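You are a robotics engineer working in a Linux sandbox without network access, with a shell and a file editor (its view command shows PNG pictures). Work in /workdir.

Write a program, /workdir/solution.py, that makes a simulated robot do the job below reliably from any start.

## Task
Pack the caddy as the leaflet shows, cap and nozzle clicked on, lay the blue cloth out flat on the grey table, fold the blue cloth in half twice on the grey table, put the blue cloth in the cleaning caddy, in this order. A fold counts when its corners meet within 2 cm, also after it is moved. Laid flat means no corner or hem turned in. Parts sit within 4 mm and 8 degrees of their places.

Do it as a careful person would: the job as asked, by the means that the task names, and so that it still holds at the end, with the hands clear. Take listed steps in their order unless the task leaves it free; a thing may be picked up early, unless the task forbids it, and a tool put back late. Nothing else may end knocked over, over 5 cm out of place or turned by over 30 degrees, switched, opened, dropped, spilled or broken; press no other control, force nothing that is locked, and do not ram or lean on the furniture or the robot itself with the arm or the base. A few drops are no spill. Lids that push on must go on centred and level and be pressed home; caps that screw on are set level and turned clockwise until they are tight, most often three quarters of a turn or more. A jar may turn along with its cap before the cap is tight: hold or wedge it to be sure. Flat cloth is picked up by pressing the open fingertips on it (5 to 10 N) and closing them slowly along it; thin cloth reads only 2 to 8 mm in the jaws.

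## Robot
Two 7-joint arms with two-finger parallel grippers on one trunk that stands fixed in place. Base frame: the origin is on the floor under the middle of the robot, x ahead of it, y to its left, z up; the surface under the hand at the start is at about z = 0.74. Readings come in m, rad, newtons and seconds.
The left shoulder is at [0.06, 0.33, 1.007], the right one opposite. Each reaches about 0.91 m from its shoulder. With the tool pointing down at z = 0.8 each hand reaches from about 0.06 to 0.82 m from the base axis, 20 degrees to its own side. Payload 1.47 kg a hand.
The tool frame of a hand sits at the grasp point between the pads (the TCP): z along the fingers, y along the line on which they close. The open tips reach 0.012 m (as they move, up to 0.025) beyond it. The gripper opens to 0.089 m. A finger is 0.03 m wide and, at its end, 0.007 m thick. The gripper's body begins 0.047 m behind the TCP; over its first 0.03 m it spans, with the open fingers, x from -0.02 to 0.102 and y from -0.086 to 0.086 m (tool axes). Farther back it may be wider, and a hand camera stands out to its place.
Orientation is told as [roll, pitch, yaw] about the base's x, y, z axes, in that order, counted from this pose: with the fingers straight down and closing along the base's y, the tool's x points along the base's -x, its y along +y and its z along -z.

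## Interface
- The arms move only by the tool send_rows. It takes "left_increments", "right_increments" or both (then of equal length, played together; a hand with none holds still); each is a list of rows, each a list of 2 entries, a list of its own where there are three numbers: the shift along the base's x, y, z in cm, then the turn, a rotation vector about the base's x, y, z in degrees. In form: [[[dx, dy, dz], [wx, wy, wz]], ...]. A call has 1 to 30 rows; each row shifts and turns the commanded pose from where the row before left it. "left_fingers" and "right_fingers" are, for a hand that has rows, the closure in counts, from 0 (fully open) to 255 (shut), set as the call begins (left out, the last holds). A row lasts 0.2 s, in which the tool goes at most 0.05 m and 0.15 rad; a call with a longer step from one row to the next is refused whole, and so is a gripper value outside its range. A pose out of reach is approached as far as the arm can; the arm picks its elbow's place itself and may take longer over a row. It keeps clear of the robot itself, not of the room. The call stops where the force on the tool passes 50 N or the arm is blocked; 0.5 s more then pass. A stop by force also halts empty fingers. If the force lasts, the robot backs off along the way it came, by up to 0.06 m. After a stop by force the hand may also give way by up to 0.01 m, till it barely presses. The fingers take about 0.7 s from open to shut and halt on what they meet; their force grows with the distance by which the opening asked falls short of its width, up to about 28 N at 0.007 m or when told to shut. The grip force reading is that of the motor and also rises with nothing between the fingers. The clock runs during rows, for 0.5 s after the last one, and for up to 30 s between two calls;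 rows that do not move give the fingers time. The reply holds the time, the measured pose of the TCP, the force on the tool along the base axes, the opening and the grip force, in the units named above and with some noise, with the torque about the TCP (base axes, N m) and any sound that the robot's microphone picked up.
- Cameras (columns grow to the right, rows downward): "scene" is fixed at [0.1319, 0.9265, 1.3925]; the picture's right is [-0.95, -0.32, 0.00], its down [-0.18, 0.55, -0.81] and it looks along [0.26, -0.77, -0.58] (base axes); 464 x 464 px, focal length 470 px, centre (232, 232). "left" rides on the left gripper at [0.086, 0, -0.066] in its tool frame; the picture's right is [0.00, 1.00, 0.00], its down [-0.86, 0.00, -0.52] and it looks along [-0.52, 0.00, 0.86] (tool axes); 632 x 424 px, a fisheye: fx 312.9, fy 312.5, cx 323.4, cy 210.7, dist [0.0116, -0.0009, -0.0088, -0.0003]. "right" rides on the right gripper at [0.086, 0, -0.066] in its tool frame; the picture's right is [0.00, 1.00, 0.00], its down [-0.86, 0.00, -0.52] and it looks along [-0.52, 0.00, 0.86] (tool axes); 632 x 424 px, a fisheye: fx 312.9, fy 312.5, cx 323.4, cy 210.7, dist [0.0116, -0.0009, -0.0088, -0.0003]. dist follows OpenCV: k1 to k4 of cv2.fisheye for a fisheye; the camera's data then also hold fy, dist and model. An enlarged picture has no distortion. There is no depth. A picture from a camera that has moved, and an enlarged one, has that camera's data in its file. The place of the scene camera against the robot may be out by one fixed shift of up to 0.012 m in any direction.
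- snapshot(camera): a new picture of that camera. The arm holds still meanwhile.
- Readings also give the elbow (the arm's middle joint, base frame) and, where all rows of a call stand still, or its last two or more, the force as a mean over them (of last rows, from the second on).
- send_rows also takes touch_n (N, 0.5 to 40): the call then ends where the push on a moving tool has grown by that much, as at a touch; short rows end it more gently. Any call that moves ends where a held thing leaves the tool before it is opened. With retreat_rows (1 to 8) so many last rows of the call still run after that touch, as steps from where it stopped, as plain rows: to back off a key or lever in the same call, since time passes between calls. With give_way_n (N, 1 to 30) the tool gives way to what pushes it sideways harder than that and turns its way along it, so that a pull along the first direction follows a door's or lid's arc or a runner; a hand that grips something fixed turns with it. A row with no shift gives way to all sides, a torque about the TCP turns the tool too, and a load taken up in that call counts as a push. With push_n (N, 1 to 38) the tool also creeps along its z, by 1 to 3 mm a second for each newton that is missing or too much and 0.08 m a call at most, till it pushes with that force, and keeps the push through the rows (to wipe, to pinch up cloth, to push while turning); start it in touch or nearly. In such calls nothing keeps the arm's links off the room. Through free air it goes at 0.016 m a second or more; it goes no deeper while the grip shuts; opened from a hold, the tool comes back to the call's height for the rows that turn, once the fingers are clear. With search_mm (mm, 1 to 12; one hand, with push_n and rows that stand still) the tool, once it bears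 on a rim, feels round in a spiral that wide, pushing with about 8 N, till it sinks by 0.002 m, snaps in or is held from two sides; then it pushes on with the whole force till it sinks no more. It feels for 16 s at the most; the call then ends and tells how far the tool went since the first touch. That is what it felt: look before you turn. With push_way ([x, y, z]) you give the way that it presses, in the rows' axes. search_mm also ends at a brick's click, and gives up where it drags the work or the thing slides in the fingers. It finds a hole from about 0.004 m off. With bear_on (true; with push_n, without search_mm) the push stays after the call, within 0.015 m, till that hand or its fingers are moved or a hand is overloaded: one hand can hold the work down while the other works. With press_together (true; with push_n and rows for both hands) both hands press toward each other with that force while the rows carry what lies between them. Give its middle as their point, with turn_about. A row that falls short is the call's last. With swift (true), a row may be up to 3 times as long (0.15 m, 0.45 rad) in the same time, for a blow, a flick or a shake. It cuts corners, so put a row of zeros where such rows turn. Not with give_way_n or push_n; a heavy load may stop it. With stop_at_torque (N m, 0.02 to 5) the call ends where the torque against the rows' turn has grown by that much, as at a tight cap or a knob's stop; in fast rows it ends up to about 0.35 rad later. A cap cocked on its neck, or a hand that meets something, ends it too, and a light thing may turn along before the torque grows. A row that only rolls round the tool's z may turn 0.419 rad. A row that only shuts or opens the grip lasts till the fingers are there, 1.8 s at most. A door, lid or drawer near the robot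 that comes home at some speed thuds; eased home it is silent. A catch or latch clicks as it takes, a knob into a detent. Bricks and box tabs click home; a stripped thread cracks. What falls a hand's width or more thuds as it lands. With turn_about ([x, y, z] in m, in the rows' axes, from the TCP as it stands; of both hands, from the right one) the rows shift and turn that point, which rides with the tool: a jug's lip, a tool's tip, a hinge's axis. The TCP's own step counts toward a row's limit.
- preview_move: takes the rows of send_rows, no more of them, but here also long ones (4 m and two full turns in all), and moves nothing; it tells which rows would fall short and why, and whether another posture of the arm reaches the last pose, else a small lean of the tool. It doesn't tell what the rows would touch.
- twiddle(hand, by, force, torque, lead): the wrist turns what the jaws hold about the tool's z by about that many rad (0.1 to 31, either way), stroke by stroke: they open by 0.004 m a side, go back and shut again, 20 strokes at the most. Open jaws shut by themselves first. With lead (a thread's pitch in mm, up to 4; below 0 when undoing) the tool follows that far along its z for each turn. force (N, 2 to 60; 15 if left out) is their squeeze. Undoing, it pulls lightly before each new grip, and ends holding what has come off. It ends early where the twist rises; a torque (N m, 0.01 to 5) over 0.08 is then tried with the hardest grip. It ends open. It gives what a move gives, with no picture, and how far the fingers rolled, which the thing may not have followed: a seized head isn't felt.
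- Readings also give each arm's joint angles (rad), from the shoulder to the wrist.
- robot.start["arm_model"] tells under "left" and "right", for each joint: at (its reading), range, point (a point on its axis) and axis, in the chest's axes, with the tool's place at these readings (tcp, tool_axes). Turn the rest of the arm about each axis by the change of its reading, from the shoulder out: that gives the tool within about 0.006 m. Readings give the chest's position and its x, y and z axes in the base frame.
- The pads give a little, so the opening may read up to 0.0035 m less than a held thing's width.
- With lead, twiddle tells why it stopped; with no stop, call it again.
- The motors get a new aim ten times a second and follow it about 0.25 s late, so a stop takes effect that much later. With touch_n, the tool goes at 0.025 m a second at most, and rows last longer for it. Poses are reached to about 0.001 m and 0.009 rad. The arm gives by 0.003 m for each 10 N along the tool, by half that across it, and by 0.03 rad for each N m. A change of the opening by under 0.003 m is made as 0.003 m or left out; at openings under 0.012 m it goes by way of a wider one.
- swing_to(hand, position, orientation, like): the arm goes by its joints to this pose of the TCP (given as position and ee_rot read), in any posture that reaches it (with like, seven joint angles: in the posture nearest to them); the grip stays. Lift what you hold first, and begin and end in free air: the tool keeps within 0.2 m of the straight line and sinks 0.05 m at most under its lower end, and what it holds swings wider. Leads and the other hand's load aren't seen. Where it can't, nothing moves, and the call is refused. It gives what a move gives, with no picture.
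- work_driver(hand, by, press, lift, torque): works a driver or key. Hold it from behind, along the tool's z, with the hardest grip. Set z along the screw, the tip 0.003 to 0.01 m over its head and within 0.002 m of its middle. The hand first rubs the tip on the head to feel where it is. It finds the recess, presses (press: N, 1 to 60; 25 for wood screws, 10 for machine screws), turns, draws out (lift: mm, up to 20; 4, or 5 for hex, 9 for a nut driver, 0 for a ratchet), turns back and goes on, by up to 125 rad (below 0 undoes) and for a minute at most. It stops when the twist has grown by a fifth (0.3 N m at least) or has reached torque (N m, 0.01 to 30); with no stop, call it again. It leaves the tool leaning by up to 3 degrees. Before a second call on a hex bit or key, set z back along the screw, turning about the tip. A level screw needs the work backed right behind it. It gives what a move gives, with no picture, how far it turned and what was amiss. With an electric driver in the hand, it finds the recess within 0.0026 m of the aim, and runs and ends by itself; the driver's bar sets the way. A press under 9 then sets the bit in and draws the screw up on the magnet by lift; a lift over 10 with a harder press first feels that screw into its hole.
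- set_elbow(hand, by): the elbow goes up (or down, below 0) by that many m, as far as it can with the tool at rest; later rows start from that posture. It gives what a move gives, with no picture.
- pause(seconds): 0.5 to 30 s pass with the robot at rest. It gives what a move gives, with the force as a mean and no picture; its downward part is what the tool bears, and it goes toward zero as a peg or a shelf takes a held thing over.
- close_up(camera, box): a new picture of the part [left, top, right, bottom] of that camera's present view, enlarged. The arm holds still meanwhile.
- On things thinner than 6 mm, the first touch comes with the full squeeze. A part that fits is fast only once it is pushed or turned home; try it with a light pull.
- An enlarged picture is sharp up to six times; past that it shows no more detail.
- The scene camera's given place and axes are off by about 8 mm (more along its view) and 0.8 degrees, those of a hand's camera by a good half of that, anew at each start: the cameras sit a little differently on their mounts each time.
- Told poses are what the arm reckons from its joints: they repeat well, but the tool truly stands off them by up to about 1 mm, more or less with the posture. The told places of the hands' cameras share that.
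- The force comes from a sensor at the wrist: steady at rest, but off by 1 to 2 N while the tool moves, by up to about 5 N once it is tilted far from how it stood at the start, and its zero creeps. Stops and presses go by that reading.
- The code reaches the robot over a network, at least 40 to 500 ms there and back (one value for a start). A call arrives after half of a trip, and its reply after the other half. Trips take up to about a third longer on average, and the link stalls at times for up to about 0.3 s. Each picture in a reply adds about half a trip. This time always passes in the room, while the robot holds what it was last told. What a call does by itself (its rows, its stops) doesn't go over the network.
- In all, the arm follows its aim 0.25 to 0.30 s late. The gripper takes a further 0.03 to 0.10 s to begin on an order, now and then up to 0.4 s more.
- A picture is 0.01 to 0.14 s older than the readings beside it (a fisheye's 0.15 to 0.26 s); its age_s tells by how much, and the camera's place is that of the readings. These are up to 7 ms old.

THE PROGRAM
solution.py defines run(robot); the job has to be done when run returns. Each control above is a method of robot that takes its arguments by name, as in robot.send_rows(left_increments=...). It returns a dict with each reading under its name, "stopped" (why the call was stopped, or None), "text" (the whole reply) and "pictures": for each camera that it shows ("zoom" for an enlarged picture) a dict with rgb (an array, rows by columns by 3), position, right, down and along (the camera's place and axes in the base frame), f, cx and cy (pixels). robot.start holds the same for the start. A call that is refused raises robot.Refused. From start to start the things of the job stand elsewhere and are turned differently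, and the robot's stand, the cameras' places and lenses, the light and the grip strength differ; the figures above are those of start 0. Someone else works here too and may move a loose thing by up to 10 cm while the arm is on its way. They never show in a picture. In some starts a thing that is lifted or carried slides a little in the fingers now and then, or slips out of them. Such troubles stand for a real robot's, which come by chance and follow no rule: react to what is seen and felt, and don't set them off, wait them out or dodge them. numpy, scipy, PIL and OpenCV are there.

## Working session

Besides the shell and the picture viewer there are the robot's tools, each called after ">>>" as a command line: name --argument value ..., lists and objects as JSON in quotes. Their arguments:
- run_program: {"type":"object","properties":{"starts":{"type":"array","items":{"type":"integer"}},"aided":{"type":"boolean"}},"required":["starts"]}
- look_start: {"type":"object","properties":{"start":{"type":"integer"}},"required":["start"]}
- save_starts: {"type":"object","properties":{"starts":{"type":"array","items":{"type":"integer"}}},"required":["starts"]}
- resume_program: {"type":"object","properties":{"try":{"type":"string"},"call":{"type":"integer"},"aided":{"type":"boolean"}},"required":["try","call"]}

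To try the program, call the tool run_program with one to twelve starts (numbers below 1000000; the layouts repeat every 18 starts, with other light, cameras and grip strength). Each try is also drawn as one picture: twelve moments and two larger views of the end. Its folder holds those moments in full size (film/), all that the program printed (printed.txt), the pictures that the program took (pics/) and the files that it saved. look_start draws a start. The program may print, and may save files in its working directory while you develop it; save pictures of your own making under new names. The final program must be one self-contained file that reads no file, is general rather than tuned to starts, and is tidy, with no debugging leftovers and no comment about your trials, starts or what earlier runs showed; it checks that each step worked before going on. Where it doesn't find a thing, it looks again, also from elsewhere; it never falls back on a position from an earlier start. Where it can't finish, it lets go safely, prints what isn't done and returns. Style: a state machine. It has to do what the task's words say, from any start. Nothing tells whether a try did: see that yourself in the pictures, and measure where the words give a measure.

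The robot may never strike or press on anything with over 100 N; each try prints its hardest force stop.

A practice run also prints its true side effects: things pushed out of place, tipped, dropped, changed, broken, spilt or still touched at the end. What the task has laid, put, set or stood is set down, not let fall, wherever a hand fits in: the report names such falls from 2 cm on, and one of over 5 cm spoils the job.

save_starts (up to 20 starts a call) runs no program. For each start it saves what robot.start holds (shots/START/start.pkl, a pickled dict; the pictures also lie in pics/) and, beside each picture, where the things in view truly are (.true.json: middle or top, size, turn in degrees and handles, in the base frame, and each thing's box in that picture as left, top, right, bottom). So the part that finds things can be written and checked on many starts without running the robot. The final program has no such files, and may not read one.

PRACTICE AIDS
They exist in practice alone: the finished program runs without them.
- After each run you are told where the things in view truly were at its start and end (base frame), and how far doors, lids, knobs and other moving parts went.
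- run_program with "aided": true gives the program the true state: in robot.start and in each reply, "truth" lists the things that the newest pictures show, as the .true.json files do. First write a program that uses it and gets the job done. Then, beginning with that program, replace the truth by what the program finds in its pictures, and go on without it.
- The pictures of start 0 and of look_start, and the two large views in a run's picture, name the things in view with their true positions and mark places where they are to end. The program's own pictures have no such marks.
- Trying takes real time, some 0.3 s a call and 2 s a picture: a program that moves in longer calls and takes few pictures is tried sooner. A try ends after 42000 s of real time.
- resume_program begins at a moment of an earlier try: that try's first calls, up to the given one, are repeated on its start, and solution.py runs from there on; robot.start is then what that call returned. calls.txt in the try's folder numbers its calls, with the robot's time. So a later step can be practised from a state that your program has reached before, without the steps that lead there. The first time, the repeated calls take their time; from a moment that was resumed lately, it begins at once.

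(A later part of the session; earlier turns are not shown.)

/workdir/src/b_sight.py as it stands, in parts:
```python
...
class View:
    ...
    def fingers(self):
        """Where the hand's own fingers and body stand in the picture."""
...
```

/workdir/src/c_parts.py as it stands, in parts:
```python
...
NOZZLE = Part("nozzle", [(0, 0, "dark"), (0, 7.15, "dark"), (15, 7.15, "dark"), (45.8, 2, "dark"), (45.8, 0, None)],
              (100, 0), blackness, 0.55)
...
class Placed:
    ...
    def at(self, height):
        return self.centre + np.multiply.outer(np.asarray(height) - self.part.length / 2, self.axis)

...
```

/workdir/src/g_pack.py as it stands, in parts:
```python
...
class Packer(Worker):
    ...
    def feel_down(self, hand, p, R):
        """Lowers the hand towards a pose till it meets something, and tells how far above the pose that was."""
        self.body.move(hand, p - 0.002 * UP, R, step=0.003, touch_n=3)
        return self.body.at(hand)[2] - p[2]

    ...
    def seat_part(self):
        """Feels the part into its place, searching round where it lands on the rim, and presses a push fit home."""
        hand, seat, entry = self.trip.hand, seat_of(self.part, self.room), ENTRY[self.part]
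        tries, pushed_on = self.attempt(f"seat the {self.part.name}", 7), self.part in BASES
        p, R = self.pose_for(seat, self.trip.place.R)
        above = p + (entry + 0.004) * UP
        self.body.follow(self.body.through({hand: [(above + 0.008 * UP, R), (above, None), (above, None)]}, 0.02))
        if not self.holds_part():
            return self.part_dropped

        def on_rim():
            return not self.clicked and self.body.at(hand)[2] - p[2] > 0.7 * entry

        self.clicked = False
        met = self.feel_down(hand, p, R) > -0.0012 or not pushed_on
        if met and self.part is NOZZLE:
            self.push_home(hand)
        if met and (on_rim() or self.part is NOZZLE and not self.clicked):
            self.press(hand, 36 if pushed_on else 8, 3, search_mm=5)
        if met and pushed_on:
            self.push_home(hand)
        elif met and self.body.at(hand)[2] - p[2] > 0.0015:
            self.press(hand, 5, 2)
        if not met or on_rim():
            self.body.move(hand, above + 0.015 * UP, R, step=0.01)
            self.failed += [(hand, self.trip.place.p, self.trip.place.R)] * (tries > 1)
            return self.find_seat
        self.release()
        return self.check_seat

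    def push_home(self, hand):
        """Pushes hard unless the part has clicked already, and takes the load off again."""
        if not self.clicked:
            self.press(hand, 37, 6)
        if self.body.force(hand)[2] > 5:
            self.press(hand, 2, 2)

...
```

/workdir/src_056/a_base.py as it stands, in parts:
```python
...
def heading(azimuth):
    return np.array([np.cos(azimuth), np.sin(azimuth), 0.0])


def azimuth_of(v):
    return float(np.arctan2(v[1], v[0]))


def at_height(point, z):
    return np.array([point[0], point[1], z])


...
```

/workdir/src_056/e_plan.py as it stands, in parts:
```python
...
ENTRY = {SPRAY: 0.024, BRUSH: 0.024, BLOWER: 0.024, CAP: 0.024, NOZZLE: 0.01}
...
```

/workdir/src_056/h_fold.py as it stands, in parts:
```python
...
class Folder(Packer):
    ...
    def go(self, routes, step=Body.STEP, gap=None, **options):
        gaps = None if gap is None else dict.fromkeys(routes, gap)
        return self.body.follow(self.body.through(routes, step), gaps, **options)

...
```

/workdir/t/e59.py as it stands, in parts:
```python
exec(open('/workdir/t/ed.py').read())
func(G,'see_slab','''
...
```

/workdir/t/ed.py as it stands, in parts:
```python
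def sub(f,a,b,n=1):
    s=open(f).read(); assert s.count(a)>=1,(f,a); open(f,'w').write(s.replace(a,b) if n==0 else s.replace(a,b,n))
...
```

```bash
cd /workdir && cat t/ed.py; cat > t/e70.py <<'EOF'
exec(open('/workdir/t/ed.py').read())
sub(G,'''        met = self.feel_down(hand, p, R) > -0.0012 or not pushed_on
        if met and self.part is NOZZLE:
            self.push_home(hand)
''','''        met = self.find_stem(hand, p, R) if self.part is NOZZLE else self.feel_down(hand, p, R) > -0.0012 or not pushed_on
        if met and self.part is NOZZLE:
            self.push_home(hand)
''')
sub(G,'''    def push_home(self, hand):''','''    def find_stem(self, hand, p, R):
        """Touches down round the aim till the nozzle sinks deeper at some places than at others, and leaves it at the
        middle of those: only there is its mouth over the stem. Pushed anywhere else, it would tip in the fingers."""
        def touch(shift):
            here = self.body.at(hand)
            above = at_height(p + shift, max(here[2] + 0.004, p[2] + ENTRY[NOZZLE] + 0.003))
            self.go({hand: [(at_height(here, above[2]), R), (above, R)]})
            return self.feel_down(hand, p + shift, R)

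        ring = [0.0024 * heading(azimuth_of(R[:, 2]) + np.radians(by)) for by in (180, 0, 120, 300, 240, 60)]
        shifts, heights = np.array([np.zeros(3)] + ring), np.array([self.feel_down(hand, p, R)])
        while np.ptp(heights) < 0.0012 and len(heights) < len(shifts) and heights[-1] > 0.004:
            heights = np.append(heights, touch(shifts[len(heights)]))
        deep = heights < heights.max() - 0.0009
        if heights.min() < 0.004 or not deep.any():
            return False
        return deep[-1] or touch(shifts[:len(heights)][deep].mean(0)) < heights.max() - 0.0009

    def push_home(self, hand):''')
EOF
cat t/pl.py | head -50; sed -n 1,80p t/ld.py
```

```text
def sub(f,a,b,n=1):
    s=open(f).read(); assert s.count(a)>=1,(f,a); open(f,'w').write(s.replace(a,b) if n==0 else s.replace(a,b,n))
def func(f,name,new):
    """replace a def (method or function) by new text"""
    import re
    s=open(f).read(); m=re.search(r'^( *)def %s\('%name,s,re.M); assert m,(f,name); ind=len(m.group(1)); lines=s[m.start():].split('\n'); k=1
    while k<len(lines) and (not lines[k].strip() or len(lines[k])-len(lines[k].lstrip())>ind): k+=1
    while not lines[k-1].strip(): k-=1
    open(f,'w').write(s[:m.start()]+new.strip('\n')+'\n'+'\n'.join(lines[k:]))
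A,B,C,D,E,F,G,H=['/workdir/src/'+n+'.py' for n in('a_base','b_sight','c_parts','d_room','e_plan','f_cloth','g_pack','h_fold')]
exec(open('/workdir/t/ld.py').read())
SH=np.array([[.06,.33,1],[.06,-.33,1]])
class Rb: start=pickle.load(open('/workdir/shots/0/start.pkl','rb'))
def desc(h): return 'j%.1f az%d ln%d c%.2f%s'%(h.q[3],np.degrees(azimuth_of(np.cross(UP,-h.R[:,1])))%360,np.degrees(np.arctan2(h.R[2,0],-h.R[2,2])),h.cost,'' if h.opening-.015>t.grip.width(part) else ' TIGHT')
for st in [int(a) for a in sys.argv[1:]] or range(18):
    f=f'/workdir/t/room{st}.pkl'; room=Room(SH)
    if not os.path.exists(f):
        for slab,vs in((CADDY,(S[1],S[3])),(BOARD,(S[0],S[2]))):
            room.slabs[slab]=max((fit_slab(spot_slab(slab,s['view'],room),s['view'],s['view'].fingers) for s in vs),key=lambda l:l.score)
        for s in S[:4]: room.see_cloth(s['view'])
        P={}
        for n,vs in partviews(S).items():
            c=np.array(T[n]['centre']); p=max((pin_down(m,s['view'],room) for s in vs for m in spot(PN[n],s['view'],room,near=c)[:2]),key=lambda p:p.score-50*np.linalg.norm(p.centre-c)); P[n]=(p.centre,p.axis)
        pickle.dump(([(l.centre,l.yaw) for l in room.slabs.values()],room.cloth,P),open(f,'wb'))
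    L,room.cloth,P=pickle.load(open(f,'rb')); room.slabs={s:Laid(s,*l) for s,l in zip((CADDY,BOARD),L)}; room.parts={PN[n]:Placed(PN[n],*v) for n,v in P.items()}
    b=Body(Rb); print('layout',st)
    for part in PARTS:
        t0=time.time(); pl=Planner(b,room,part); placed=room.parts[part]; line='  %s t%d'%(part.name,np.degrees(placed.tilt))
        for k in range(3):
            t=pl.plan(placed,1-k/2)
            if t is None: line+=' NO PLAN'; break
            line+=' || %s g%d %.2f: %s > %s'%(t.hand[0],np.degrees(t.grip.slant),t.cost,desc(t.pick),desc(t.place))+('' if t.final else ' @%.2f,%.2f'%tuple(t.target.centre[:2]))
            if t.final: break
            placed=t.target
        print(line,'%.1fs'%(time.time()-t0)); room.parts[part]=pl.seat; room.packed.add(part)
import sys,glob,json,pickle,os,time
for _f in sorted(glob.glob('/workdir/src/[a-f]_*.py')):
    if 'old' not in _f: exec(compile(open(_f).read(),_f,'exec'))
np.set_printoptions(precision=4,suppress=True,linewidth=200)
def shots(run):
    calls=[]; last=None
    for c in pickle.load(open(f'/workdir/runs/{run}/calls.pkl','rb')):
        if 'left_position' in c[3]: last=c[3]
        if c[1] in('snapshot','close_up'): calls.append((c[0],c[1],c[2],{**(last or {}),**c[3]}))
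    files=[f for f in sorted(glob.glob(f'/workdir/runs/{run}/pics/*.png'),key=lambda f:int(os.path.basename(f).split('_')[0])) if not os.path.basename(f).startswith('000_')]
    out=[]
    for c,f in zip(calls,files):
        d=json.load(open(f[:-4]+'.json')); d['rgb']=cv2.imread(f)[:,:,::-1].copy(); h=c[2]['camera']; r=c[3]
        pose=None if h=='scene' else (np.array(r[h+'_position']),Rotation.from_euler('xyz',r[h+'_ee_rot']).as_matrix()@TOOL_DOWN)
        out.append(dict(pic=d,hand=h,pose=pose,file=f,reading=r,n=c[0],args=c[2]))
    return out
def sample(img,px):
    px=np.asarray(px,np.float32); sh=px.shape[:-1]; p=px.reshape(-1,sh[-1],2)
    return cv2.remap(img,p[...,0],p[...,1],cv2.INTER_LINEAR,borderMode=cv2.BORDER_REPLICATE).reshape(sh+img.shape[2:])
CAM=np.array([.0864,0,-.066])
def corrected(s,m):
    v=View(s['pic']); R=s['pose'][1]; v.origin=v.origin+R@m[:3]; v.axes=v.axes@turn(R@m[3:6]).T
    if len(m)>6: v.focal=v.focal*(1+m[6])
    return v

def calibrated(run,cache={}):
    S=shots(run); out={}
    for h in HANDS:
        own=[s for s in S if s['hand']==h]; grey=table_grey(View(own[0]['pic']))
        m0=rough_mount(View(own[0]['pic'],own[0]['pose'],grey=grey)); m,met=fine_mount([s['pic'] for s in own[3:5]],own[3]['pose'],m0,grey); out[h]=(m0,m,met,grey)
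        for s in own: s['view']=View(s['pic'],s['pose'],m,grey)
    return S,out
NAMES=['screen spray','air blower','spray cap','blower nozzle','keyboard brush']
def partviews(S):
    out={n:[] for n in NAMES}; k=-1
    for s in S[10:]:
        if s['hand']=='right': k+=1
        else: out[NAMES[k]].append(s)
    return out
def load20(st):
    f=f'/workdir/t/c{st}.pkl'; S=shots(f'020_start{st}')
    if not os.path.exists(f): pickle.dump(calibrated(f'020_start{st}')[1],open(f,'wb'))
    o=pickle.load(open(f,'rb'))
    for s in S: s['view']=View(s['pic'],s['pose'],o[s['hand']][1],o[s['hand']][3])
    return S,pickle.load(open(f'/workdir/runs/020_start{st}/T.pkl','rb'))
PN=dict(zip(NAMES,(SPRAY,BLOWER,CAP,NOZZLE,BRUSH)))
def overlay(v,p,size=500,margin=25):
    im=np.uint8(np.clip(v.rgb*140,0,255))[:,:,::-1].copy(); P,N=p.outline(v); off,fall=edge_offsets(v,p.part.edge_image(v,p.cover(v)),P,N,.0015)
    px=v.pixels(P); a=v.pixels(p.rings()).reshape(-1,2); lo,hi=a.min(0)-margin,a.max(0)+margin; w=(hi-lo).max(); lo=(lo+hi)/2-w/2; k=size/w
    im=cv2.warpAffine(im,np.float32([[k,0,-lo[0]*k],[0,k,-lo[1]*k]]),(size,size))
    for q,o,f in zip(px,off,fall): cv2.circle(im,tuple(np.int32((q-lo)*k+.5)),1,(255,255,255) if abs(o)<.0003 and f>.05 else (255,0,255) if f>.05 else (255,128,0),-1)
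    return im
def tile(ims,cols,f='/workdir/v/a.png'):
    ims=ims+[0*ims[0]]*(-len(ims)%cols); cv2.imwrite(f,np.vstack([np.hstack(ims[i:i+cols]) for i in range(0,len(ims),cols)]))
def views(run):
    """call number -> (View, truth dict)"""
    V=pickle.load(open(f'/workdir/runs/{run}/views.pkl','rb')); S={s['n']:s for s in shots(run)}; out={}
    for n,h,tool,gap,m,g,T in V:
        v=View(S[n]['pic'],tool,m,g,gap); v.file=S[n]['file']; v.hand=h; out[n]=(v,{t['name']:t for t in (T or []) if 'centre' in t})
    return out
def plain(v,size=400):
    im=np.uint8(np.clip(v.rgb*140,0,255))[:,:,::-1].copy(); k=size/max(im.shape[:2]); im=cv2.resize(im,None,fx=k,fy=k,interpolation=cv2.INTER_AREA)
    return cv2.copyMakeBorder(im,0,size-im.shape[0],0,size-im.shape[1],cv2.BORDER_CONSTANT)
def label(im,t): cv2.putText(im,str(t),(3,14),0,.5,(0,0,0),3); cv2.putText(im,str(t),(3,14),0,.5,(255,255,255),1); return im
```

```bash
cd /workdir && ls && cat mkf.sh mkp.sh && wc -l src/*
```

```text
__pycache__
exp
lc.sh
lg.sh
mk.sh
mkf.sh
mkp.sh
mkx.sh
mont.py
pics
runs
s2.sh
s3.sh
shots
solution.py
src
src_045
src_047
src_048
src_049
src_051
src_052
src_056
src_0800
src_1130
src_1600
start0
summ.sh
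t
tab.py
v
#!/bin/bash
cd /workdir; cat src/a_base.py src/b_sight.py src/c_parts.py src/d_room.py src/e_plan.py src/f_cloth.py src/g_pack.py src/h_fold.py src/i_run.py > solution.py; python3 -m py_compile solution.py
#!/bin/bash
cd /workdir; cat src/a_base.py src/b_*.py src/c_parts.py src/d_room.py src/e_*.py src/f_*.py src/g_*.py src/h_*.py src/i_run.py src/dev.py src/dev2.py "$@" 2>/dev/null > solution.py; python3 -m py_compile solution.py
   279 src/a_base.py
   255 src/b_sight.py
   446 src/c_parts.py
    14 src/camx.py
   141 src/d_room.py
    40 src/dev.py
    51 src/dev2.py
   183 src/e_plan.py
   430 src/f_cloth.py
   548 src/g_pack.py
   497 src/h_fold.py
    11 src/i_run.py
    57 src/xlib.py
  2952 total
```

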